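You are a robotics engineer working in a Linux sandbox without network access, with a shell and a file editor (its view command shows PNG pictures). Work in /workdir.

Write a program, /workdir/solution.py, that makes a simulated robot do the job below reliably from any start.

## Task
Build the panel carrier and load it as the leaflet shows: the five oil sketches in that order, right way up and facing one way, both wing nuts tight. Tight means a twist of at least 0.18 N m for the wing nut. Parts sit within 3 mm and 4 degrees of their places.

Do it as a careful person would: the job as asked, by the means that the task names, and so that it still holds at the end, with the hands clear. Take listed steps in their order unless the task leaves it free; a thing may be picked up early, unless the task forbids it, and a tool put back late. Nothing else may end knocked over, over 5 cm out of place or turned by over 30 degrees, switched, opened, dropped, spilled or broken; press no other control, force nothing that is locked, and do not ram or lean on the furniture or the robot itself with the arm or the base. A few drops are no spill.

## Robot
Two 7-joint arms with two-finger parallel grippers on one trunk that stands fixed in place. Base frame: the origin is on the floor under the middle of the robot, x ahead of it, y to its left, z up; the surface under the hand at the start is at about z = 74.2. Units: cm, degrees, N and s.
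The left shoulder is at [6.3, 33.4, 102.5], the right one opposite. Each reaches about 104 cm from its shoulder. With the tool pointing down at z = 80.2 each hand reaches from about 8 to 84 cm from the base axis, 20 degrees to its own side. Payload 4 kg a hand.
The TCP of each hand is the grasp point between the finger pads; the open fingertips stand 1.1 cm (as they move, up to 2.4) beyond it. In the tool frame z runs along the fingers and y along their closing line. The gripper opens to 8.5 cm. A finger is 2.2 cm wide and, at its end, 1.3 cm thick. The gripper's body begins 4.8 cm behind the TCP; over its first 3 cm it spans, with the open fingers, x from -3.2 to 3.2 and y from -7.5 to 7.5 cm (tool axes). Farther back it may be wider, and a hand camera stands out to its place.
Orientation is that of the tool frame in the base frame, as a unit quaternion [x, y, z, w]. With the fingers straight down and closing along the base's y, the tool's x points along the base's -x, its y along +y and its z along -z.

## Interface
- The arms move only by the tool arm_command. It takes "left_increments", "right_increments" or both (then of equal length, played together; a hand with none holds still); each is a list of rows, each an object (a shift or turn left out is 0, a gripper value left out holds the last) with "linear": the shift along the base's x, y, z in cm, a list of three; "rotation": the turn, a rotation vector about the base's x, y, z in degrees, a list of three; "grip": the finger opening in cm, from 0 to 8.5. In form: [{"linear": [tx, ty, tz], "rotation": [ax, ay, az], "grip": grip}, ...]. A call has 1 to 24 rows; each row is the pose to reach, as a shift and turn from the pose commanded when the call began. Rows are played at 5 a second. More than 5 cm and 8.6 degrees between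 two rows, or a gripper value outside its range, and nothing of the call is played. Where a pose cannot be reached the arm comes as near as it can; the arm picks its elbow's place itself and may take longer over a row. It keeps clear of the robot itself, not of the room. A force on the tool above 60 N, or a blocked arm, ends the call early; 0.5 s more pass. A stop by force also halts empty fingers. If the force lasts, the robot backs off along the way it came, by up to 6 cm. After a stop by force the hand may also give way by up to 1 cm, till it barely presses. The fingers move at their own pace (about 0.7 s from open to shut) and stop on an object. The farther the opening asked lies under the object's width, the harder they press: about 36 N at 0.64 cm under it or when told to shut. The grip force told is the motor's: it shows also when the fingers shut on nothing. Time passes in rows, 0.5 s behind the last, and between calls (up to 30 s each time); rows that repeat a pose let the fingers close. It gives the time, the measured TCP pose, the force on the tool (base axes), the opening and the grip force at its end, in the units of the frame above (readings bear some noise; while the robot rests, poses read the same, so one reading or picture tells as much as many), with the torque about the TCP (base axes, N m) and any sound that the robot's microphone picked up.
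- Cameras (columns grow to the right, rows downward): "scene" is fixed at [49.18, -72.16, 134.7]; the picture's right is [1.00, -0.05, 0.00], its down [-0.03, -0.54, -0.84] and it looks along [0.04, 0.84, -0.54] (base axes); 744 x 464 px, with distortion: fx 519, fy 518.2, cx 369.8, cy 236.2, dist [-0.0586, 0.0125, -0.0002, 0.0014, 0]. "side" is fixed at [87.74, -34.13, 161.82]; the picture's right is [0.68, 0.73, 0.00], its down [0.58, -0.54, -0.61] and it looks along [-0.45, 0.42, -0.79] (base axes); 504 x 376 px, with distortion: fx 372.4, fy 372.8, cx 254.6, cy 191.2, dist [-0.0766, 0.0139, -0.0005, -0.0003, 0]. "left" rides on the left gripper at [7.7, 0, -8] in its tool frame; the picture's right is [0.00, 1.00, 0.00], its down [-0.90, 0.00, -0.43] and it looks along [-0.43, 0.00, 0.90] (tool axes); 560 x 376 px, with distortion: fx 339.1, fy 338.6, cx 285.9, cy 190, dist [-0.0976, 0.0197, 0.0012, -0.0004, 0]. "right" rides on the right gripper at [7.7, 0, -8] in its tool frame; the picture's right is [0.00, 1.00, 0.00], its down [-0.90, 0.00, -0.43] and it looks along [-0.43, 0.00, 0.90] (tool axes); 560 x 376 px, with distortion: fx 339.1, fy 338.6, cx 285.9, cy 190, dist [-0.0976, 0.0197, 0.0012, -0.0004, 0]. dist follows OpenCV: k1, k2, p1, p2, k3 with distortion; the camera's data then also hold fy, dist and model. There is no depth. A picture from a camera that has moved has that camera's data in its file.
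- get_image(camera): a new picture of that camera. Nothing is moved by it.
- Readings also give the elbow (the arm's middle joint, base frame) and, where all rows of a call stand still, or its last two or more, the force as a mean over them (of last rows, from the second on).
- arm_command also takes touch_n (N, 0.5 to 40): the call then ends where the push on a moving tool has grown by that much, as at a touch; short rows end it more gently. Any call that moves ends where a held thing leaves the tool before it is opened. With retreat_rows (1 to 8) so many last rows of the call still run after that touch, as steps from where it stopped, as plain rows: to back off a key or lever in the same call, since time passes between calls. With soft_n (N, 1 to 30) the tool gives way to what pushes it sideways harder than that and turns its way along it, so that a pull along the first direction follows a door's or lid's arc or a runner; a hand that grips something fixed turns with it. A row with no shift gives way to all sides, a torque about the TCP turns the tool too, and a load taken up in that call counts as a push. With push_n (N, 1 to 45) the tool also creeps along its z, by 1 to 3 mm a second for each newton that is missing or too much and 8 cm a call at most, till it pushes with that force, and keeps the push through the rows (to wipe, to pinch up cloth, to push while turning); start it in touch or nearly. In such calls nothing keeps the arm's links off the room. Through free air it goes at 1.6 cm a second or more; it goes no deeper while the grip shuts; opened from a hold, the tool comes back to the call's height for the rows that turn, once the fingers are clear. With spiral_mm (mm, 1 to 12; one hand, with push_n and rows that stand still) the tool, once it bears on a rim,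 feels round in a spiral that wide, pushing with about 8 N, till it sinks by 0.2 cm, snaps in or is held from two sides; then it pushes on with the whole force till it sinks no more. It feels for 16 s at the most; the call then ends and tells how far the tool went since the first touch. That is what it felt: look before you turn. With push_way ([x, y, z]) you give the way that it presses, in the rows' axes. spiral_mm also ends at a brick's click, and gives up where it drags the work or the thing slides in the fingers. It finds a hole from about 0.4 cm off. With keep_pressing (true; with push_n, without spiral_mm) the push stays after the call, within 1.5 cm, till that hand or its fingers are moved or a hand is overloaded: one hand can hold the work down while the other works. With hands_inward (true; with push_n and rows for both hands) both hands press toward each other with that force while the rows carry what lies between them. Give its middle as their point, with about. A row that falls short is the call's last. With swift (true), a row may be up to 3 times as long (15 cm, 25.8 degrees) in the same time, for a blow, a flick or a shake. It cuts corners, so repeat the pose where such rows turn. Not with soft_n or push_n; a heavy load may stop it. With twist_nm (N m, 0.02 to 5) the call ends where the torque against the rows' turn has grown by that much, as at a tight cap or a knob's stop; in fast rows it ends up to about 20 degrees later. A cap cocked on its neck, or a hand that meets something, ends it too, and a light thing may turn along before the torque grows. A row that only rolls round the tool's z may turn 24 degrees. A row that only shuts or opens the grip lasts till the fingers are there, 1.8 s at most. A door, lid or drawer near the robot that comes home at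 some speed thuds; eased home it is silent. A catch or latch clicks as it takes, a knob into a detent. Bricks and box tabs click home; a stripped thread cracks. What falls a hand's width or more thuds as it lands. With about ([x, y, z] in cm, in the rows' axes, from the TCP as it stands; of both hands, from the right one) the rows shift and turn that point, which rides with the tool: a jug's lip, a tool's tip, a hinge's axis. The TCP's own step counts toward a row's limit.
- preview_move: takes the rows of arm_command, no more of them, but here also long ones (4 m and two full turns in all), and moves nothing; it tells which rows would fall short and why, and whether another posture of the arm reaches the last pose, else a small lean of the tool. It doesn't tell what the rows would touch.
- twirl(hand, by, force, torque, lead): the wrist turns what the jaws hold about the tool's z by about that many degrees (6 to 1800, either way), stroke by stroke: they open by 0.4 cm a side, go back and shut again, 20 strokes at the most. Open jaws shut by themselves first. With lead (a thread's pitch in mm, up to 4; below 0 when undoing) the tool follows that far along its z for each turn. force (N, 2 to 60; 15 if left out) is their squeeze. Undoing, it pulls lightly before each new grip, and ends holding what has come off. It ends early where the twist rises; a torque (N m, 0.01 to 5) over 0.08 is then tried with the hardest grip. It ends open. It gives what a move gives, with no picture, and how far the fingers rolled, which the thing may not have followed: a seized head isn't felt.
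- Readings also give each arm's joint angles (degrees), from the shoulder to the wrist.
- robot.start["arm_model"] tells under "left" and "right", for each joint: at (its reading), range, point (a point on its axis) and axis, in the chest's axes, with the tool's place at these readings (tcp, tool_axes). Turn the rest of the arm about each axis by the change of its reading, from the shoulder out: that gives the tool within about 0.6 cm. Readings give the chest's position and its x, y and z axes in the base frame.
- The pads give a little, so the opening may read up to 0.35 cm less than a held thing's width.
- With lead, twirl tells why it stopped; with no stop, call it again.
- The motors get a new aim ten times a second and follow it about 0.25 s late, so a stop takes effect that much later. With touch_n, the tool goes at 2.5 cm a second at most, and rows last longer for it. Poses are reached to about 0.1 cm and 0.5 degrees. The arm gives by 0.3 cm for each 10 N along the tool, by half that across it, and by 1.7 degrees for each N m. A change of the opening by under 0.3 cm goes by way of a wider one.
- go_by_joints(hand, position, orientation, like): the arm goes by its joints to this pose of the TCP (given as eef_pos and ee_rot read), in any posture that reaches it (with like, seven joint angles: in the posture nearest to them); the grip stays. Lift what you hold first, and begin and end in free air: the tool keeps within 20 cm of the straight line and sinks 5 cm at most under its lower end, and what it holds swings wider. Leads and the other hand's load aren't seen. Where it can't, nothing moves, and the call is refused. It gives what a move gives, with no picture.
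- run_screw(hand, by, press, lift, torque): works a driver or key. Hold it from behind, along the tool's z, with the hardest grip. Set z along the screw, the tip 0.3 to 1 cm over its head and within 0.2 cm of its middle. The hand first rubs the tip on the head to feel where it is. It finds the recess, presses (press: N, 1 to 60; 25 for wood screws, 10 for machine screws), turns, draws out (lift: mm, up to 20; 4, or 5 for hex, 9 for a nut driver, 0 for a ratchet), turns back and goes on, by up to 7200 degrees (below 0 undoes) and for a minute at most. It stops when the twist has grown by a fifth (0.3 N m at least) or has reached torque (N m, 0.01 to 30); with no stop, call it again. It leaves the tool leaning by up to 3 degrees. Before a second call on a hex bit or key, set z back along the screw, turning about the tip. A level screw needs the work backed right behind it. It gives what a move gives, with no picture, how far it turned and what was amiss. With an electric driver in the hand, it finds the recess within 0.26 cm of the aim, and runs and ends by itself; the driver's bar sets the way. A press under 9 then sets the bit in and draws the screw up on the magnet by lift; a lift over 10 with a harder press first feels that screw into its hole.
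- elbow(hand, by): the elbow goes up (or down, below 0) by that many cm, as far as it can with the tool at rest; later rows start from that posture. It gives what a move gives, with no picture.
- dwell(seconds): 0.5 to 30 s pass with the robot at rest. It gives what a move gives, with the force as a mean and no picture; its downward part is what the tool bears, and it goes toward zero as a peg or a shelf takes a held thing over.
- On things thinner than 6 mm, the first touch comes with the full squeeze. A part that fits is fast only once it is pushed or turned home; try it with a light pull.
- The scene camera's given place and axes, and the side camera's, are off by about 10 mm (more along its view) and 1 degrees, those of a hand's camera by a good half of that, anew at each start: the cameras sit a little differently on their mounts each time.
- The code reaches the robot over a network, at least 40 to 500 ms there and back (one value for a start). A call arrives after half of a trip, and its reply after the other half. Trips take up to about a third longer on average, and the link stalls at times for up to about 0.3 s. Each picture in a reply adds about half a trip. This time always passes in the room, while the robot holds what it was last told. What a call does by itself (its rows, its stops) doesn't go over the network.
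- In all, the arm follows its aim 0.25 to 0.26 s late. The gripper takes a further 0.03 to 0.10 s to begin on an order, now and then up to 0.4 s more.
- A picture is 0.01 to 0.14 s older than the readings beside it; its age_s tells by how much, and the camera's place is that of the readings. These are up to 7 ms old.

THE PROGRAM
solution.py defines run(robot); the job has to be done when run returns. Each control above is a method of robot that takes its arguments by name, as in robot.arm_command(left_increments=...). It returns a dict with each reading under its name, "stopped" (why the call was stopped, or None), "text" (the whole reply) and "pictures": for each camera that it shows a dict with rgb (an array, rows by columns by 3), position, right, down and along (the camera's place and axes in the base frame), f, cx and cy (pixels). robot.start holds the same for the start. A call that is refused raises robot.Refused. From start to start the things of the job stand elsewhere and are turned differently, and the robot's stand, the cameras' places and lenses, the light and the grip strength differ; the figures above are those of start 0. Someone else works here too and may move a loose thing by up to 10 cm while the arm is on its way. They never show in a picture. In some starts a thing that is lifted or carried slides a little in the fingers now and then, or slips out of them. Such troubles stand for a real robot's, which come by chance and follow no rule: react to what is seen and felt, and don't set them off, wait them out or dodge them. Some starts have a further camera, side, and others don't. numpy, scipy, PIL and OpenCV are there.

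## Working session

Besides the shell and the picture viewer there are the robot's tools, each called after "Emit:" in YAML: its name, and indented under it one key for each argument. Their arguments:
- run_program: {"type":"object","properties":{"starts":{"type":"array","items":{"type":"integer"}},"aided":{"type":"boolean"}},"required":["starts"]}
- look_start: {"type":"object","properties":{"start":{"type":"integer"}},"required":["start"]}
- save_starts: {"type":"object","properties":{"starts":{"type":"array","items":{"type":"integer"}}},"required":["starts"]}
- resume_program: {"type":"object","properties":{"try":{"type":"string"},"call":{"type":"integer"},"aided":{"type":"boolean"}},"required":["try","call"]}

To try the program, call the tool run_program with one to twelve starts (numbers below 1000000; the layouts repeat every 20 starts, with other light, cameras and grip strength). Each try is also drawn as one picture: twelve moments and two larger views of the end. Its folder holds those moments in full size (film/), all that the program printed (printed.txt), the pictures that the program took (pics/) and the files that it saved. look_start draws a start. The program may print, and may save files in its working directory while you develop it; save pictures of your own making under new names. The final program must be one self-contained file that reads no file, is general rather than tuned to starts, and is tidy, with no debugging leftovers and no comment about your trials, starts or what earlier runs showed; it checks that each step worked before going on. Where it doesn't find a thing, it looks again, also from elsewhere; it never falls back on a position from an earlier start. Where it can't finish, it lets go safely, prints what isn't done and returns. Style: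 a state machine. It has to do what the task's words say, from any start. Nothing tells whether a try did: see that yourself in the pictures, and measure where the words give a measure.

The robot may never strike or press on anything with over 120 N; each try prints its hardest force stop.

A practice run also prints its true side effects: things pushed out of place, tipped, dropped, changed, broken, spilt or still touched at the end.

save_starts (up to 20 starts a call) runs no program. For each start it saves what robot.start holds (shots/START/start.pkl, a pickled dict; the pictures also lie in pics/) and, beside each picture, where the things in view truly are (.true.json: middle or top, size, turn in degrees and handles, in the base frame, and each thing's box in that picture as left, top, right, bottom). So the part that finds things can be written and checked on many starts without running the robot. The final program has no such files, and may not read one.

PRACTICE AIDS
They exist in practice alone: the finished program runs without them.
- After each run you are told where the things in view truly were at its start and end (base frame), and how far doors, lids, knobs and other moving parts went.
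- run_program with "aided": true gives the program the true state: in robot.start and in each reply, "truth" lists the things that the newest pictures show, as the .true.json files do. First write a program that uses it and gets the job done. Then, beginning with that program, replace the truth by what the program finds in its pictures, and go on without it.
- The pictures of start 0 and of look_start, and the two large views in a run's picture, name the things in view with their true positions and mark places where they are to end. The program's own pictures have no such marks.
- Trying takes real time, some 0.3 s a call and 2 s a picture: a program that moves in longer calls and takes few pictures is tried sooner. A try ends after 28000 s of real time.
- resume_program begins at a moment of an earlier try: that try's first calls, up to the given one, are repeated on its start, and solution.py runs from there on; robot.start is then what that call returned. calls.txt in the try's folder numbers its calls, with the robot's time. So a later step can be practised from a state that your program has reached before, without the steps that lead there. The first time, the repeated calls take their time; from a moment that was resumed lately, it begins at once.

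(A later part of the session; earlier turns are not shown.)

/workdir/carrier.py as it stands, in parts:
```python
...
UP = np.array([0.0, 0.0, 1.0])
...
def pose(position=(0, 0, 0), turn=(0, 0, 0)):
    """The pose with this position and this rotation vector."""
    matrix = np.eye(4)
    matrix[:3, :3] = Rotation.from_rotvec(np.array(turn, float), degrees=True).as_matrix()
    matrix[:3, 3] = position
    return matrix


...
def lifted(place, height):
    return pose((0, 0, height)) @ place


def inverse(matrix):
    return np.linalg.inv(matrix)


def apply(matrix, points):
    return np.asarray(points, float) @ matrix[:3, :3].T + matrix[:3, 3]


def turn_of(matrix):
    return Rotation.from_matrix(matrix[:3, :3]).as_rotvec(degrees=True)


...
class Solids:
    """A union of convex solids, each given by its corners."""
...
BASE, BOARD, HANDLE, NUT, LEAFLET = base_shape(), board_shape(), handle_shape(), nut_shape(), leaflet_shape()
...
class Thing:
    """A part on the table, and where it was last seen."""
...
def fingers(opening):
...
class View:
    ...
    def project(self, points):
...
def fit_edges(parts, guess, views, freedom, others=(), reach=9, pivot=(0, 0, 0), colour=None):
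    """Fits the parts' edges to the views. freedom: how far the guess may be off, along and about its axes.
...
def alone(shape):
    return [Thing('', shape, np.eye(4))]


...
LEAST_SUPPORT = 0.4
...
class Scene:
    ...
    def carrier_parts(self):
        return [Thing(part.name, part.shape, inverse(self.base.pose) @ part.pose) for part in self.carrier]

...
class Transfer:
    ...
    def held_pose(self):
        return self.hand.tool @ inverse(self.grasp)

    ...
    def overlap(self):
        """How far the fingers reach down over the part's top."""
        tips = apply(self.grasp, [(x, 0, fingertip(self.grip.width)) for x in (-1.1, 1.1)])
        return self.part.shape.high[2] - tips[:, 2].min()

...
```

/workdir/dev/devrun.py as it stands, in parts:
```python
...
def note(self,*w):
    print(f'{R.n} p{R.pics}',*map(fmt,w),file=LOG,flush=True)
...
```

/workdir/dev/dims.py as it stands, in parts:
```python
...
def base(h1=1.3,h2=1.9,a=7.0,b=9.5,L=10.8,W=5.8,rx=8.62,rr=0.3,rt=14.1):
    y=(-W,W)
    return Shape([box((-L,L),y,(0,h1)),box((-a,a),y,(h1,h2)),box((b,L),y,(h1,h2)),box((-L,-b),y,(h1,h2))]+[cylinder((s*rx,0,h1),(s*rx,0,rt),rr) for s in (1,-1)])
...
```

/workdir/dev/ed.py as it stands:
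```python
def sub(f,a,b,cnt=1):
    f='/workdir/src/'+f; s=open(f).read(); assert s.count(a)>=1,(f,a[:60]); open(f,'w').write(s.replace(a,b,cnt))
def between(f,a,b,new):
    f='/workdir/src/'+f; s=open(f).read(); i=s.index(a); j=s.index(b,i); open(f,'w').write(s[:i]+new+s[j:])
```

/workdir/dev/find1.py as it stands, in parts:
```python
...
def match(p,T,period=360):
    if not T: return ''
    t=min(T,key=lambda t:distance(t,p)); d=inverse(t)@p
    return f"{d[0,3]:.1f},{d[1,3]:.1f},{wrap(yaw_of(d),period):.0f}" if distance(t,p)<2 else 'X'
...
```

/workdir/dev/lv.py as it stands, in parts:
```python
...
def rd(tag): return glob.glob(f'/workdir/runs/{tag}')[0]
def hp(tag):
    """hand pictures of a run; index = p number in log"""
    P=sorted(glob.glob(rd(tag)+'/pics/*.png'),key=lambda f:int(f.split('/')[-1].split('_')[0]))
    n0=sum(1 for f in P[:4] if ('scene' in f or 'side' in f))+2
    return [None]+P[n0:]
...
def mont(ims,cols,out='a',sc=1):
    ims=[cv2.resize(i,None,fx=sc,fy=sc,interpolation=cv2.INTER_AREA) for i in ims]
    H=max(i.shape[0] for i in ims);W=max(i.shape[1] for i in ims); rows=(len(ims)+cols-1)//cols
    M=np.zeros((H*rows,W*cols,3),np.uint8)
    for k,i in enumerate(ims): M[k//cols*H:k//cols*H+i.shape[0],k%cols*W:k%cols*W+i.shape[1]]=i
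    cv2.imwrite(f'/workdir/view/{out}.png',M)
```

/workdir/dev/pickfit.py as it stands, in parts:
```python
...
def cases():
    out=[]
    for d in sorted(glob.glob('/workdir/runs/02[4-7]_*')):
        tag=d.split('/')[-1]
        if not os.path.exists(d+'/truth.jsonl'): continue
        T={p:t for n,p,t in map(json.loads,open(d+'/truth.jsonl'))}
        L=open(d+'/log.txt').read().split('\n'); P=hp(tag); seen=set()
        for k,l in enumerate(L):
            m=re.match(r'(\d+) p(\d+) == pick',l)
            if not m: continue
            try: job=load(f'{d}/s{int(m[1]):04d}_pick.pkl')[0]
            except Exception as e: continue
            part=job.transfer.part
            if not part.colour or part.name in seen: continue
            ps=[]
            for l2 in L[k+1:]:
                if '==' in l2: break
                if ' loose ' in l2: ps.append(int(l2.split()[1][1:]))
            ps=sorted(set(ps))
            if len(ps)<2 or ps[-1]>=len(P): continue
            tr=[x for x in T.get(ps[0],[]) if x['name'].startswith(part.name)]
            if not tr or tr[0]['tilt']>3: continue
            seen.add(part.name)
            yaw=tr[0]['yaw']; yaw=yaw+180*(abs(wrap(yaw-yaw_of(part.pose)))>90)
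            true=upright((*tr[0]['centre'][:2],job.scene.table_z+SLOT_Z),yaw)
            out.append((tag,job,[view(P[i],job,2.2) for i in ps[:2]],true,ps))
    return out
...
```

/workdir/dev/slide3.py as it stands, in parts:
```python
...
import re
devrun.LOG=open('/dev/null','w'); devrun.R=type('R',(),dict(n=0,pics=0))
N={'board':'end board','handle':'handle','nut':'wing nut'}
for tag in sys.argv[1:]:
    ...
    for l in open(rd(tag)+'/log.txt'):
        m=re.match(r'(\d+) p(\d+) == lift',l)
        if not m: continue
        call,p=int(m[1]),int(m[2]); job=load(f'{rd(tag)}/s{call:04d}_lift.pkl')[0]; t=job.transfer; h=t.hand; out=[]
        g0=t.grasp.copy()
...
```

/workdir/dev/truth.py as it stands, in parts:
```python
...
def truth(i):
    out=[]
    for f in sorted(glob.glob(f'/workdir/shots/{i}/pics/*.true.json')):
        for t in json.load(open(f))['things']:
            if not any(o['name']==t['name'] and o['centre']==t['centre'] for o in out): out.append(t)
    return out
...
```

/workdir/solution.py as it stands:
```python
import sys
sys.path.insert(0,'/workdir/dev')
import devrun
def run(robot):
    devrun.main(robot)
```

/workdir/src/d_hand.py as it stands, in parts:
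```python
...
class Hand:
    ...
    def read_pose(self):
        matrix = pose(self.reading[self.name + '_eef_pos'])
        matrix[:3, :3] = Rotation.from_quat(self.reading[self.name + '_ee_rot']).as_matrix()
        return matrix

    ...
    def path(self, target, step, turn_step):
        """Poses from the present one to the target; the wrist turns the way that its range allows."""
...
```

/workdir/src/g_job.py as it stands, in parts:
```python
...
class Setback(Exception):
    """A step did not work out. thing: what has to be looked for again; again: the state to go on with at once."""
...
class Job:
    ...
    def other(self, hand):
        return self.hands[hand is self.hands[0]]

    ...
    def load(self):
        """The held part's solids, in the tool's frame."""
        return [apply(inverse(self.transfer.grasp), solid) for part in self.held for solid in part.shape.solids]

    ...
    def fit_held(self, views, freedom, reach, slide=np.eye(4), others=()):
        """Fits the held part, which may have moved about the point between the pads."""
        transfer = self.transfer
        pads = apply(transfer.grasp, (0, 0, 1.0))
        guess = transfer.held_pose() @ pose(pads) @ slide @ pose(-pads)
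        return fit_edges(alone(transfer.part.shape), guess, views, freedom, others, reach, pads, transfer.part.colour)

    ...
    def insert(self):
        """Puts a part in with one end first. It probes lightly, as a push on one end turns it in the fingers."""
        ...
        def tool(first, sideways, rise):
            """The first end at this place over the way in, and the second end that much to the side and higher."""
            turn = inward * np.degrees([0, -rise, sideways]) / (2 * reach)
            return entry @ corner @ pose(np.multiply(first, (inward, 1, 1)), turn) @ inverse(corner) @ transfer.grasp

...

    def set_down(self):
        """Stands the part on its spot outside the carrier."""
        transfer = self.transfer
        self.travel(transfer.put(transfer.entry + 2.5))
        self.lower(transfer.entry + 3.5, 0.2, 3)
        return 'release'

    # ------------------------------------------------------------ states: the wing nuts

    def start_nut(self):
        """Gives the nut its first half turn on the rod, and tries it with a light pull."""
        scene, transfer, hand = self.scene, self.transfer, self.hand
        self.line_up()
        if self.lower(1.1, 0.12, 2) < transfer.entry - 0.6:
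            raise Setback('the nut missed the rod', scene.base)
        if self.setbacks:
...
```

View /workdir/view/a.png

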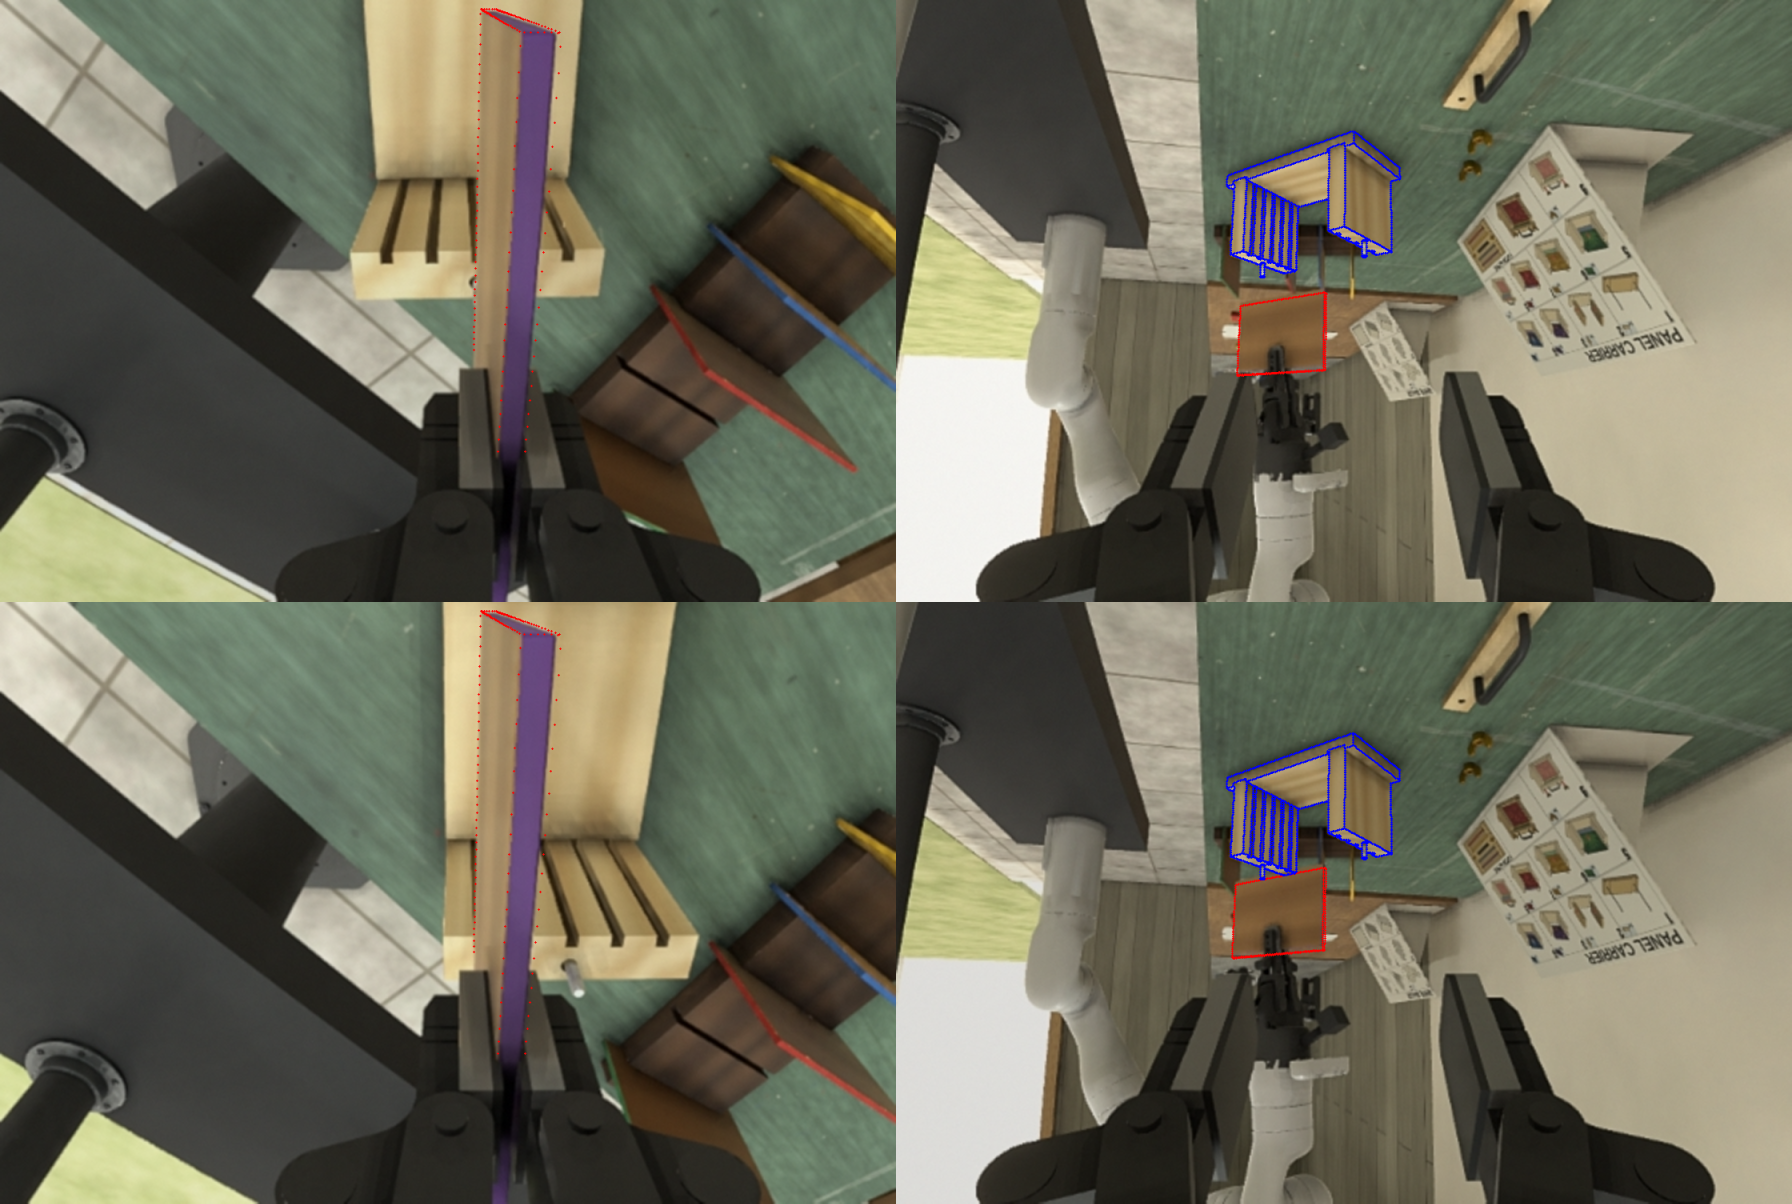

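```bash
cd /workdir; python - <<'E'
import sys; sys.path.insert(0,'dev')
from ed import *
between('g_job.py','    def fit_held(self','    # ------------------------------------------------------------ states: finding','''    def fit_held(self, view, freedom, reach, slide=np.eye(4), **options):
        """Fits the held part, which may have moved about the point between the pads."""
        transfer = self.transfer
        pads = apply(transfer.grasp, (0, 0, 1.0))
        guess = transfer.held_pose() @ pose(pads) @ slide @ pose(-pads)
        return fit_edges(alone(transfer.part.shape), guess, [view], freedom, reach=reach, pivot=pads, **options)

    def measure_held(self):
        """Measures where along its length the part is held."""
        transfer = self.transfer
        fit = self.fit_held(self.hand.view(), (0.1, 0.1, 0.01, 0.1, 0.05, 0.1), 9, colour=transfer.part.colour)
        change = inverse(transfer.held_pose()) @ fit.pose
        self.note('held', change, fit.support, fit.cross_support)
        transfer.grasp = pose((-change[0, 3], 0, 0)) @ transfer.grasp

    def side_view(self):
        """A picture by the parked hand, set true on the carrier."""
        scene, hand = self.scene, self.hand
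        view = self.other(hand).view()
        view.fingers = Solids(view.fingers.solids + [apply(inverse(view.tool) @ hand.tool, solid)
                                                     for solid in fingers(hand.opening)])
        held = Thing('held', self.transfer.part.shape, self.transfer.held_pose())
        fit = fit_edges(scene.carrier_parts(), scene.base.pose, [view], (0.1, 0.1, 0.1, 0.01, 0.01, 0.01),
                        [held] + scene.others(*scene.carrier, *self.held), 4)
        view.told = scene.base.pose @ inverse(fit.pose) @ view.told
        return view

    def follow_slide(self):
        """Sees from the side how far the part has slid down or turned in the fingers. Returns whether it showed."""
        transfer, view = self.transfer, self.side_view()
        drops, others = np.arange(0, max(0.1, transfer.overlap()), 1.0), self.scene.others(transfer.part)
        for pitches in ((0,), (0, -7, 7, -14, 14)):
            fits = [self.fit_held(view, (0.03, 0.03, 0.5, 0.03, 2.0, 0.03), 7, pose(-drop * UP, (0, pitch, 0)), others=others)
                    for pitch in pitches for drop in drops]
            fit = max(fits, key=lambda fit: fit.support + 0.05 * (fit is fits[0]))
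            self.note('side', inverse(transfer.held_pose()) @ fit.pose, fit.support, [round(f.support, 2) for f in fits[:9]])
            if fit.support > LEAST_SUPPORT:
                transfer.grasp = inverse(fit.pose) @ self.hand.tool
                return True
        return False

    def look_at_held(self):
        """Measures how the part sits in the fingers now. Returns the holding hand's picture."""
        transfer, part, view = self.transfer, self.transfer.part, self.hand.view()
        level_known = part.shape is not NUT and self.follow_slide()
        freedom = (0.01, 0.07, 0.01 if level_known else 0.3, 1.0 if part.shape is HANDLE else 0.03, 0.05, 0.1)
        fits = [self.fit_held(view, freedom, 6, pose(-drop * UP), colour=part.colour)
                for drop in np.arange(0, 0.1 if level_known else max(0.1, transfer.overlap() - 0.3), 0.35)]
        fit = max(fits, key=lambda fit: fit.support + fit.cross_support / 2 + 0.05 * (fit is fits[0]))
        drop = transfer.held_pose()[2, 3] - fit.pose[2, 3]
        self.note('slide', inverse(transfer.held_pose()) @ fit.pose, fit.support, fit.cross_support)
        if fit.support < 0.25:
            raise Setback(f'the {part.name} has moved in the fingers')
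        transfer.grasp = inverse(fit.pose if drop > 0.2 else lifted(fit.pose, drop)) @ self.hand.tool
        view.fingers = Solids(view.fingers.solids + self.load())
        return view

''')
E
sh dev/build.sh; cat > dev/slide4.py <<'E'
from lv import *
import re
devrun.LOG=open('/dev/null','w'); devrun.R=type('R',(),dict(n=0,pics=0))
N={'board':'end board','handle':'handle','nut':'wing nut'}
for tag in sys.argv[1:]:
    P=hp(tag); T={p:t for n,p,t in map(json.loads,open(rd(tag)+'/truth.jsonl'))}
    for l in open(rd(tag)+'/log.txt'):
        m=re.match(r'(\d+) p(\d+) == lift',l)
        if not m: continue
        call,p=int(m[1]),int(m[2]); job=load(f'{rd(tag)}/s{call:04d}_lift.pkl')[0]; t=job.transfer; h=t.hand; o=job.other(h); out=[]
        if t.part.shape is NUT: continue
        g0=t.grasp.copy()
        for k in (1,3):
            if p+k+1>=len(P) or o.name not in P[p+k+1].split('/')[-1] or h.name not in P[p+k].split('/')[-1]: break
            v=view(P[p+k],job,t.grip.width); h.view=lambda:v; h.bias=inverse(h.read_pose())@v.tool
            w=view(P[p+k+1],job,8.5); o.view=lambda:w
            log=[]; job.note=lambda *w:log.append(w)
            try: job.look_at_held()
            except Setback: pass
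            e=v.tool@inverse(g0); c=apply(e,t.part.shape.high/2*UP); est=inverse(e)@t.held_pose(); ec=apply(est,t.part.shape.high/2*UP)-t.part.shape.high/2*UP
            oo=[np.array(x['centre'])-c for x in T[p+k] if N.get(t.part.name,t.part.name) in x['name']]
            d=min(oo,key=np.linalg.norm)@e[:3,:3] if oo else [np.nan]*3
            out.append(f"x{ec[0]:.2f}({d[0]:.1f}) y{ec[1]:.2f} z{ec[2]:.2f}({d[2]:.1f}) p{turn_of(est)[1]:.1f} s{log[-2][2]:.2f} o{log[-1][2]:.2f}")
        print(tag[9:],t.part.name[:3],' | '.join(out).replace('-0.0)','0)').replace('(0.0)','(0)'),flush=True)
E
cd dev; python slide4.py 028_start{27,2,5,6,7,20,23,24} 2>&1
```

```text
27 boa x-0.00(-0.1) y0.02 z0.09(0) p-0.2 s0.59 o0.73 | x-0.03(-0.2) y0.01 z-0.31(-0.3) p0.3 s0.59 o0.92
27 boa x0.00(0.2) y-0.02 z-0.79(-0.6) p-0.3 s0.70 o0.87 | x0.01(0.2) y-0.02 z-0.81(-0.7) p-0.5 s0.65 o0.84
27 pur x-0.04(0) y-0.03 z-0.54(-0.4) p1.1 s0.60 o0.33 | x-0.03(0) y-0.02 z-0.47(-0.4) p1.1 s0.47 o0.31
2 boa x0.07(0) y-0.01 z-0.99(0.1) p-1.2 s0.66 o0.27 | x-0.02(0.1) y0.05 z0.06(0.1) p-0.3 s0.84 o0.55
2 boa x-0.04(0) y-0.06 z0.01(0.1) p0.5 s0.88 o0.63 | x0.06(0) y-0.06 z-0.11(0.1) p-1.0 s0.89 o0.49
2 pur x-0.10(-0.1) y-0.04 z-1.64(-1.4) p0.8 s0.54 o0.57 | x-0.12(-0.2) y-0.04 z-1.62(-1.4) p0.5 s0.62 o0.71
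2 blu x-0.06(-0.1) y-0.03 z-0.12(0.1) p0.4 s0.61 o0.73 | x-0.03(-0.1) y-0.03 z-0.08(0.1) p-0.1 s0.75 o0.68
2 gre x-0.01(0) y-0.02 z-0.40(-0.2) p0.3 s0.52 o0.69 | x0.01(0.1) y-0.03 z-0.35(-0.1) p0.2 s0.71 o0.67
5 boa x0.00(0) y-0.02 z-0.04(0) p-0.1 s0.76 o0.83 | x0.01(-0.1) y-0.02 z-0.05(0) p-0.2 s0.73 o0.85
5 boa x0.09(0.1) y0.03 z-0.72(-0.7) p-0.6 s0.78 o0.72 | x0.06(0.1) y0.04 z-0.70(-0.7) p-0.2 s0.76 o0.78
5 pur x-0.03(-0.1) y0.01 z-0.16(0) p0.8 s0.62 o0.62 | x0.00(-0.1) y0.01 z-0.09(0) p0.4 s0.78 o0.61
6 boa 
6 boa x-0.01(-0.1) y0.02 z0.06(0.1) p0.0 s0.93 o0.79 | x0.04(-0.1) y0.02 z-0.14(0.1) p0.1 s0.75 o0.88
6 boa x0.03(0.2) y-0.02 z-0.03(0.1) p-0.3 s0.61 o0.79 | x-0.01(0.1) y-0.02 z0.11(0.1) p0.3 s0.59 o0.75
6 pur x-0.25(0) y0.05 z-1.37(-0.6) p4.8 s0.65 o0.32 | x1.02(0) y0.04 z-0.86(-0.6) p-12.4 s0.57 o0.25
6 blu x-0.02(0) y0.01 z-0.64(-0.5) p-0.1 s0.52 o0.67 | x0.04(0) y0.00 z-0.58(-0.5) p-1.0 s0.53 o0.28
6 gre x0.07(0.1) y-0.03 z-0.22(0.1) p-1.3 s0.64 o0.37 | x0.15(0.1) y-0.03 z-2.12(0) p-2.0 s0.68 o0.10
7 boa x-0.01(0) y-0.00 z-2.03(-1.9) p0.2 s0.66 o0.68 | x-0.00(0) y-0.01 z-2.02(-1.9) p0.1 s0.61 o0.73
7 boa x-0.01(0) y-0.00 z-0.53(-0.5) p0.3 s0.68 o0.74 | x-0.01(0.1) y-0.00 z-0.57(-0.5) p0.0 s0.56 o0.67
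7 pur x-0.10(0.1) y-0.05 z0.02(0.3) p2.3 s0.40 o0.79 | x0.01(0.1) y-0.05 z0.01(0.2) p0.2 s0.44 o0.81
7 blu x0.02(0.1) y-0.05 z-0.36(-0.3) p0.4 s0.42 o0.80 | x0.01(0) y-0.04 z-1.06(-0.3) p0.4 s0.35 o0.88
7 gre x0.76(0) y-0.05 z-1.86(0) p-10.2 s0.41 o0.48 | x0.72(0.1) y-0.04 z-1.86(0) p-10.2 s0.26 o0.42
7 yel x0.00(0) y-0.04 z-1.50(-1.4) p0.0 s0.38 o0.99 | x0.00(0) y-0.04 z-1.54(-1.4) p-0.1 s0.42 o0.95
7 red x0.46(0.1) y-0.04 z-2.60(0) p-10.1 s0.41 o0.44 | x0.57(0.1) y-0.02 z-3.25(0) p-10.1 s0.17 o0.46
7 han x0.01(-0.1) y0.02 z-0.05(0.1) p0.1 s0.72 o0.59 | x0.02(-0.1) y0.01 z-0.07(0.1) p0.1 s0.56 o0.61
20 boa x-0.01(0) y-0.02 z-0.35(0.1) p-0.0 s0.75 o0.35 | x-0.07(0) y-0.02 z-1.62(0.1) p1.0 s0.74 o0.27
20 boa x-0.05(0) y0.05 z0.10(0.1) p0.2 s0.99 o0.72 | x-0.04(0) y0.05 z0.10(0.1) p-0.1 s0.93 o0.77
20 pur x0.01(0.1) y-0.05 z-0.06(0) p0.0 s1.00 o0.99 | x-0.00(0.1) y-0.05 z-0.02(0) p0.0 s0.97 o0.96
20 blu x-0.03(0.1) y0.00 z-0.08(0) p0.0 s0.76 o0.89 | x-0.02(0) y0.01 z-0.07(0) p0.0 s0.58 o0.81
23 boa x0.01(-0.1) y0.01 z-0.07(0) p0.1 s0.97 o0.61 | x0.01(-0.1) y-0.00 z-0.05(0.1) p0.1 s0.85 o0.66
23 boa x-0.02(0.1) y-0.03 z-0.09(0) p-0.1 s0.75 o0.65 | x0.01(0.1) y-0.02 z-0.19(0) p-0.6 s0.82 o0.40
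23 pur x0.01(0) y-0.01 z-0.08(0) p-0.2 s0.47 o0.64 | x-0.03(0) y-0.00 z-0.08(0) p0.2 s0.52 o0.60
23 blu x-0.03(0) y-0.09 z-0.09(0) p0.1 s0.47 o0.58 | x-0.05(0.1) y-0.09 z-0.13(0) p0.2 s0.54 o0.61
24 boa x-0.02(-0.1) y-0.06 z-0.15(0) p-0.1 s0.69 o0.64 | x0.41(-0.1) y-0.06 z0.30(0.1) p-8.2 s0.42 o0.06
24 boa x0.01(0.1) y0.04 z-0.04(0.1) p-0.1 s0.97 o0.65 | x0.16(0.1) y0.04 z0.07(0.1) p-2.3 s0.51 o0.33
24 pur x-0.05(-0.2) y0.02 z-0.04(0.1) p0.3 s0.90 o0.88 | x-0.03(-0.1) y0.03 z-0.08(0) p0.1 s0.87 o0.78
24 blu x0.01(-0.1) y0.02 z-0.03(0.1) p-0.1 s0.83 o0.87 | x-0.01(-0.2) y0.03 z-0.04(0.1) p0.1 s0.95 o0.90
24 gre x0.01(-0.2) y0.03 z-0.08(0) p-0.3 s0.82 o0.83 | x0.02(-0.1) y0.03 z-0.08(0) p-0.3 s0.83 o0.75
24 yel x-0.03(-0.1) y0.04 z-0.01(0.1) p0.2 s0.86 o0.83 | x-0.01(-0.1) y0.03 z-0.09(0.1) p-0.2 s0.79 o0.86
24 red x-0.01(-0.1) y0.02 z-0.09(0) p-0.0 s0.87 o0.93 | x-0.01(-0.2) y0.03 z-0.13(0) p0.1 s0.96 o0.88
24 han x0.05(0) y0.01 z-0.08(0.2) p-0.4 s0.64 o0.71 | x0.05(0) y0.01 z-0.06(0.2) p-0.6 s0.69 o0.62
```

```bash
cd /workdir/dev; cat > t6.py <<'E'
from lv import *
import re
ims=[]
for spec in sys.argv[1:]:
    s,n,k=map(int,spec.split(':')); tag=f'028_start{s}'; P=hp(tag)
    m=[re.match(r'(\d+) p(\d+) == lift',l) for l in open(rd(tag)+'/log.txt') if '== lift' in l][n]
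    call,p=int(m[1]),int(m[2]); job=load(f'{rd(tag)}/s{call:04d}_lift.pkl')[0]; t=job.transfer
    v=view(P[p+k],job,0.4); w=view(P[p+k+1],job,8.5); place=v.tool@inverse(t.grasp)
    c=(w.project(apply(place,(0,0,4)))*3).astype(int); c=np.clip(c,220,[1680-220,1128-220])
    a=cv2.resize(w.rgb[...,::-1],None,fx=3,fy=3,interpolation=cv2.INTER_CUBIC)
    for q in (w.project(apply(place,t.part.shape.solids[0]))+.5)*3-.5: cv2.circle(a,(int(q[0]),int(q[1])),2,(0,0,255),-1)
    ims.append(a[c[1]-220:c[1]+220,c[0]-220:c[0]+220][::-1,::-1])
mont(ims,4)
E
python t6.py 2:0:1 6:3:1 6:5:3 7:4:1 7:6:1 20:0:3 24:0:3 7:3:3
```

```text
(no output)
```

View /workdir/view/a.png

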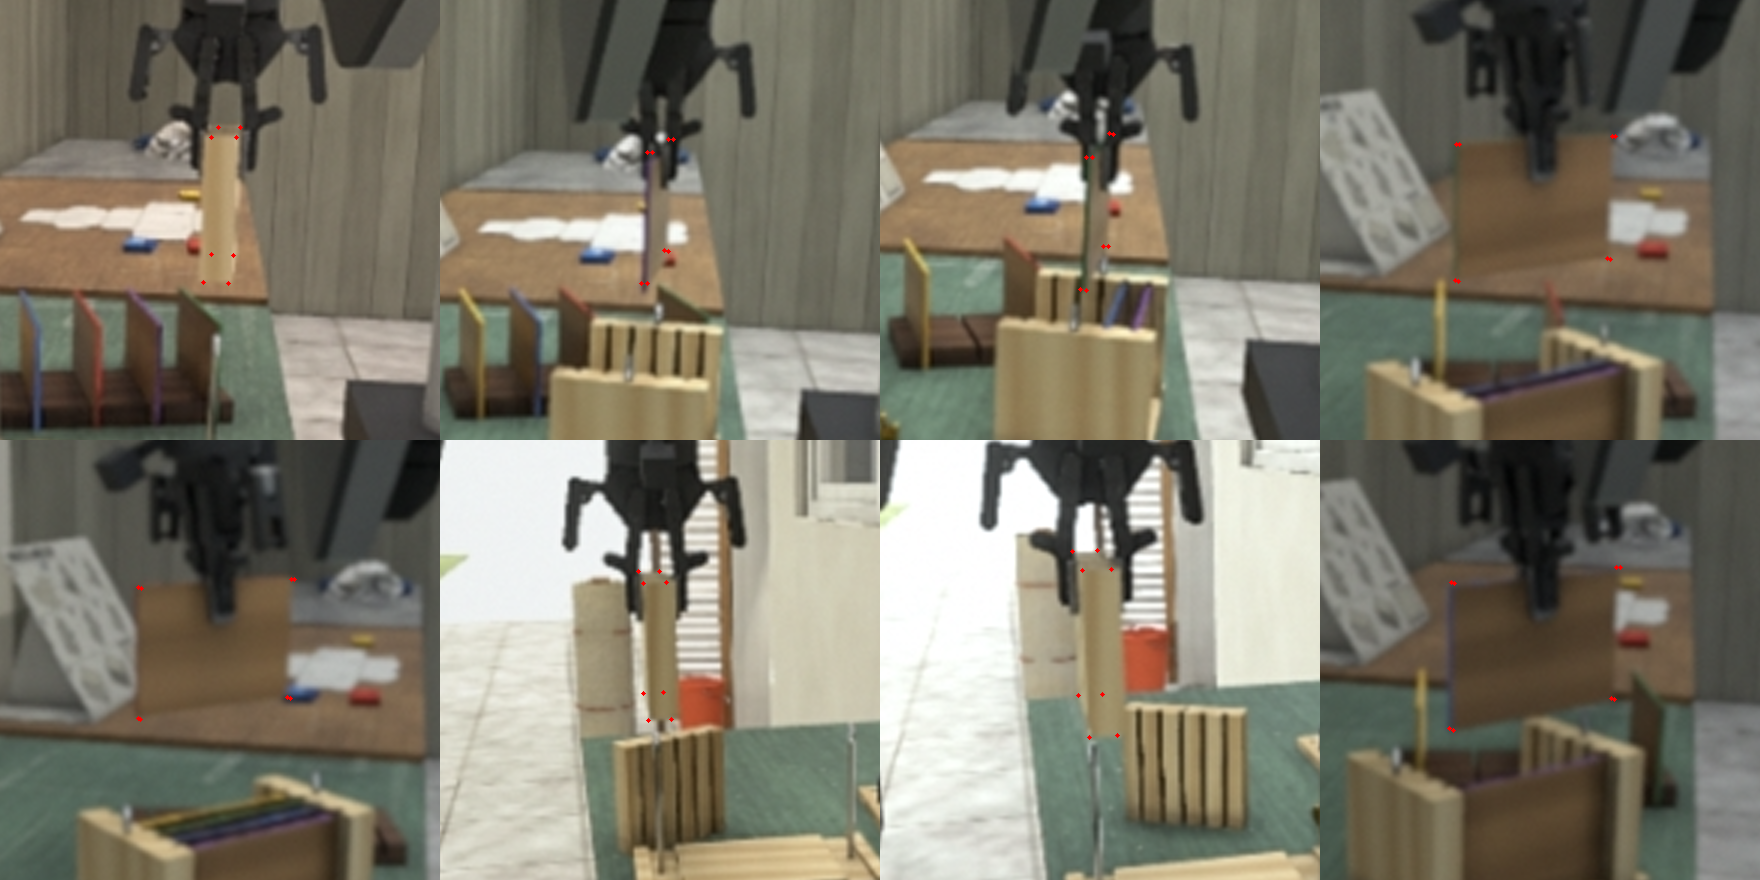

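```bash
cd /workdir; ls; ls dev; wc -l src/*.py; cat dev/build.sh dev/final.sh dev/usedev.sh dev/hook.sh dev/log.sh
```

```text
__pycache__
carrier.py
dev
pics
runs
shots
solution.py
src
start0
view
__pycache__
build.sh
cal0.py
cal1.py
col.py
col2.py
cue1.py
dbg.py
devrun.py
dims.py
dims1.py
ed.py
f_job_old.py
face1.py
face2.py
final.sh
find1.py
find2.py
find3.py
find4.py
find5.py
h_push.py
hook.sh
ins.py
leaf1.py
log.sh
lv.py
m.py
meas0.py
mock.py
mont.py
pickfit.py
plan1.py
reach.py
slide1.py
slide2.py
slide3.py
slide4.py
src_v1
src_v2
src_v3
survey_solution.py
sv0.pkl
sv1.pkl
sv10.pkl
sv11.pkl
sv12.pkl
sv14.pkl
sv15.pkl
sv16.pkl
sv17.pkl
sv19.pkl
sv2.pkl
sv3.pkl
sv4.pkl
sv6.pkl
sv8.pkl
t1.py
t2.py
t3.py
t4.py
t5.py
t6.py
tight.py
tr.py
truth.py
usedev.sh
z1.py
  163 src/a_geometry.py
   87 src/b_parts.py
  393 src/c_vision.py
  157 src/d_hand.py
  186 src/e_scene.py
  167 src/f_plan.py
  595 src/g_job.py
 1748 total
cd /workdir; cat src/[a-z]_*.py > carrier.py
cd /workdir; cat src/[a-z]_*.py | grep -v 'self\.note(' > solution.py; python -m py_compile solution.py && wc -l solution.py
cd /workdir; sh dev/build.sh; printf "import sys\nsys.path.insert(0,'/workdir/dev')\nimport devrun\ndef run(robot):\n    devrun.main(robot)\n" > solution.py
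# usage: hook.sh pkl hookfile
cd /workdir; sh dev/build.sh
printf "import sys\nsys.path[:0]=['/workdir','/workdir/dev']\nimport devrun, $2\ndef run(robot):\n    devrun.main(robot,'$1',$2.hook)\n" > solution.py
# usage: log.sh rundir-glob [width]
cat /workdir/runs/$1/log.txt | sed -E 's/stopped in row ([0-9]+) \((left|right) hand\): the force on the tool changed[^[]*/T\1 /; s/stopped in row ([0-9]+) \((left|right) hand\): ([^;]*);[^[]*/S\1(\3) /; s/-0\.0+([ ]|\])/0\1/g; s/ 0\.0+([ ]|\])/ 0\1/g' | cut -c1-${2:-200}
```

```bash
cd /workdir; cat src/a_geometry.py src/b_parts.py
```

```text
import copy
import itertools
import math

import cv2
import numpy as np
from scipy import fft
from scipy.optimize import least_squares
from scipy.spatial import ConvexHull, cKDTree
from scipy.spatial.transform import Rotation

UP = np.array([0.0, 0.0, 1.0])


# ---------------------------------------------------------------- poses (4 x 4, cm, degrees)

def pose(position=(0, 0, 0), turn=(0, 0, 0)):
    """The pose with this position and this rotation vector."""
    matrix = np.eye(4)
    matrix[:3, :3] = Rotation.from_rotvec(np.array(turn, float), degrees=True).as_matrix()
    matrix[:3, 3] = position
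    return matrix


def upright(position, yaw):
    return pose(position, (0, 0, yaw))


def lifted(place, height):
    return pose((0, 0, height)) @ place


def inverse(matrix):
    return np.linalg.inv(matrix)


def apply(matrix, points):
    return np.asarray(points, float) @ matrix[:3, :3].T + matrix[:3, 3]


def turn_of(matrix):
    return Rotation.from_matrix(matrix[:3, :3]).as_rotvec(degrees=True)


def yaw_of(matrix):
    return math.degrees(math.atan2(matrix[1, 0], matrix[0, 0]))


def tilt_of(matrix):
    return math.degrees(math.acos(min(1.0, max(-1.0, matrix[2, 2]))))


def wrap(angle, period=360.0):
    return (angle + period / 2) % period - period / 2


def unit(vectors):
    vectors = np.asarray(vectors, float)
    return vectors / (np.linalg.norm(vectors, axis=-1, keepdims=True) + 1e-12)


def distance(a, b):
    """The level distance between two poses."""
    return float(np.linalg.norm(a[:2, 3] - b[:2, 3]))


def from_axes(position, axes):
    left, _, right = np.linalg.svd(np.array(axes, float).T)
    matrix = pose(position)
    matrix[:3, :3] = left @ right
    return matrix


HALF_TURN = upright((0, 0, 0), 180)


# ---------------------------------------------------------------- shapes

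def box(x, y, z):
    return np.array(list(itertools.product(x, y, z)), float)


def ring(centre, u, v, count=20):
    angles = np.linspace(0, 2 * np.pi, count, endpoint=False)[:, None]
    return np.array(centre, float) + np.cos(angles) * u + np.sin(angles) * v


def cylinder(start, end, radius, end_radius=None):
    axis = unit(np.subtract(end, start))
    u = unit(np.cross(axis, (0.0, 1.0, 0.0) if abs(axis[1]) < 0.9 else UP))
    v = np.cross(axis, u)
    end_radius = end_radius or radius
    return np.vstack([ring(start, radius * u, radius * v), ring(end, end_radius * u, end_radius * v)])


class Solids:
    """A union of convex solids, each given by its corners."""

    def __init__(self, solids):
        self.solids = solids
        self.hulls = [ConvexHull(solid) for solid in solids]
        self.planes = [np.unique(np.round(hull.equations, 6), axis=0) for hull in self.hulls]
        self.corners = np.vstack(solids)
        self.low, self.high = self.corners.min(0), self.corners.max(0)

    def clearance(self, points):
        """About how far each point lies outside."""
        return np.min([(points @ p[:, :3].T + p[:, 3]).max(1) for p in self.planes], axis=0)

    def hides(self, points, eye, grow=-0.01):
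        """Which points lie behind the solids, seen from the eye."""
        hidden = np.zeros(len(points), bool)
        for planes in self.planes:
            at_point = points @ planes[:, :3].T + planes[:, 3] - grow
            slope = planes[:, :3] @ eye + planes[:, 3] - grow - at_point
            slope[np.abs(slope) < 1e-9] = 1e-9
            crossing = -at_point / slope
            enter = np.where(slope < 0, crossing, 0).max(1)
            leave = np.where(slope > 0, crossing, 1).min(1)
            hidden |= np.maximum(enter, 0) < np.minimum(leave, 1)
        return hidden


class Shape(Solids):
    """Solids with sample points on their edges and round the holes in their top."""

    def __init__(self, solids, holes=(), spacing=0.25, least=1):
        super().__init__(solids)
        self.holes = holes
        edges = [edge for hull in self.hulls for edge in self._edges(hull)]
        for centre, radius in holes:
            rim = ring(centre, (radius, 0, 0), (0, radius, 0))
            edges += [(a, b, UP, UP) for a, b in zip(rim, np.roll(rim, 1, 0))]
        samples, weights = [], []
        for a, b, first, second in edges:
            count = max(least, round(np.linalg.norm(b - a) / spacing))
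            samples += [(a + (b - a) * (k + 0.5) / count, unit(b - a), first, second) for k in range(count)]
            weights += [min(1.0, (6 / count) ** 0.5)] * count
        points, tangents, first, second = np.array(samples).transpose(1, 0, 2)
        cosine = (first * second).sum(1)
        sharp = (cosine < 0.8) | (cosine > 0.9999)
        outside = points + 0.004 * (first + second)
        across = 0.02 * unit(first - second) * sharp[:, None]
        keep = np.minimum(self.clearance(outside + across), self.clearance(outside - across)) > 0
        self.points, self.tangents, self.sharp = points[keep], tangents[keep], sharp[keep]
        self.normals, self.weights = np.stack([first[keep], second[keep]]), np.array(weights)[keep]

    @staticmethod
    def _edges(hull):
        for i, neighbours in enumerate(hull.neighbors):
            for j in neighbours[neighbours > i]:
                first, second = hull.equations[i, :3], hull.equations[j, :3]
                if first @ second < 0.9999:
                    a, b = hull.points[np.intersect1d(hull.simplices[i], hull.simplices[j])]
                    yield a, b, first, second

    def outline(self, eye):
        """The edge samples that show from the eye, as rows: point, tangent, outward way on a silhouette, weight."""
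        facing = ((eye - self.points) * self.normals).sum(2) > 0
        shown = np.where(self.sharp, facing.any(0), facing[0] != facing[1])
        shown[shown] = ~self.hides(self.points[shown], eye)
        outward = self.normals.sum(0) * (facing[0] != facing[1])[:, None]
        return np.c_[self.points, self.tangents, outward, self.weights][shown]


# ---------------------------------------------------------------- the parts
# Each part's frame has its origin in the middle of its foot, x along its length and z up.

HOUSING_Z, DECK_Z = 1.2, 1.7
ROD_X, ROD_TOP = 8.62, 14.05
BOARD_TOP, BORE_Y, GROOVE_PITCH, GROOVE_FLOOR = 10.86, -0.4, 2.0, 0.6
SKETCH_TOP, SLOT_Z = 10.0, 0.6
BAR_TOP, GRIP_Z = 1.1, 4.33
HUB_TOP, NUT_TOP, THREAD_PITCH = 1.0, 2.26, 0.1
NUT_SEAT_Z = HOUSING_Z + BOARD_TOP + BAR_TOP
LEAFLET_WIDTH, LEAFLET_DEPTH, LEAFLET_HEIGHT = 42.0, 18.6, 26.5


def base_shape():
    width = (-5.8, 5.8)
    solids = [box((-10.8, 10.8), width, (0, HOUSING_Z))]
    solids += [box(x, width, (HOUSING_Z, DECK_Z)) for x in ((-10.8, -9.48), (-6.95, 6.95), (9.48, 10.8))]
    solids += [cylinder((x, 0, HOUSING_Z), (x, 0, ROD_TOP), 0.29) for x in (-ROD_X, ROD_X)]
    return Shape(solids)


def board_shape():
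    """The grooves are on the +y side."""
    walls = [-5.6] + [k * GROOVE_PITCH + side * 0.28 for k in range(-2, 3) for side in (-1, 1)] + [5.6]
    solids = [box((-5.6, 5.6), (-1.2, GROOVE_FLOOR), (0, BOARD_TOP))]
    solids += [box(rib, (GROOVE_FLOOR, 1.2), (0, BOARD_TOP)) for rib in zip(walls[::2], walls[1::2])]
    return Shape(solids, [((0, BORE_Y, BOARD_TOP), 0.355)], spacing=0.2)


def handle_shape():
    solids = [box((-10.4, 10.4), (-1.5, 1.5), (0, BAR_TOP)), cylinder((-3.6, 0, GRIP_Z), (3.6, 0, GRIP_Z), 0.45)]
    solids += [cylinder((x, 0, BAR_TOP), (x, 0, GRIP_Z - 0.8), 0.45) for x in (-4.5, 4.5)]
    return Shape(solids, [((x, 0, BAR_TOP), 0.365) for x in (-ROD_X, ROD_X)], spacing=0.2)


def nut_shape():
    wings = [cylinder((x, -0.2, 1.58), (x, 0.2, 1.58), 0.66) for x in (-1.2, 1.2)]
    return Shape([cylinder((0, 0, 0), (0, 0, HUB_TOP), 0.85)] + wings, [((0, 0, HUB_TOP), 0.31)], spacing=0.1)


def leaflet_shape():
    """The origin is the middle of the lower edge; the sheet leans back toward +y."""
    side = [(0, 0), (LEAFLET_DEPTH, LEAFLET_HEIGHT), (LEAFLET_DEPTH, 0)]
    return Shape([np.array([(x, y, z) for x in (-LEAFLET_WIDTH / 2, LEAFLET_WIDTH / 2) for y, z in side])],
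                 spacing=0.5)


BASE, BOARD, HANDLE, NUT, LEAFLET = base_shape(), board_shape(), handle_shape(), nut_shape(), leaflet_shape()
SKETCH = Shape([box((-7.5, 7.5), (-0.2, 0.2), (0, SKETCH_TOP))], least=6)
STAND = Shape([box((-5.5, 5.5), (-13.5, 13.5), (0, 2.4))])


class Thing:
    """A part on the table, and where it was last seen."""

    def __init__(self, name, shape, place=None):
        self.name, self.shape, self.pose = name, shape, place
        self.colour = name if shape is SKETCH else None


# ---------------------------------------------------------------- the gripper, in its tool frame

WRIST_BACK = 30.95
CAMERA_MOUNT = pose((7.695, 0, -7.97), (-19.98, -19.98, 88.38))


def fingertip(opening):
    """How far the fingertips stand beyond the TCP."""
    return 2.38 - 1.28 * (max(opening - 0.6, 0.0) / 7.9) ** 2


def fingers(opening):
    tip, half = fingertip(opening), opening / 2
    solids = []
    for side in (-1, 1):
        solids.append(box((-1.1, 1.1), (side * half, side * (half + 1.35)), (tip - 3.8, tip)))
        solids.append(box((-1.5, 1.5), (side * half, side * (half + 1.9)), (tip - 6, tip - 2.6)))
        solids.append(box((-1.9, 1.9), (0, side * min(7.5, half + 5.8)), (-8, tip - 5.0)))
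    return solids


def hand_solids(opening):
    body = [box((-3.5, 3.5), (-6.5, 6.5), (-9, -4.8)), box((-6.5, 5), (-5, 5), (-30, -9)),
            box((4.5, 11.5), (-2.5, 2.5), (-13, -6.3)), box((4, 9), (-5, 5), (-22, -15))]
    return fingers(opening) + body
```

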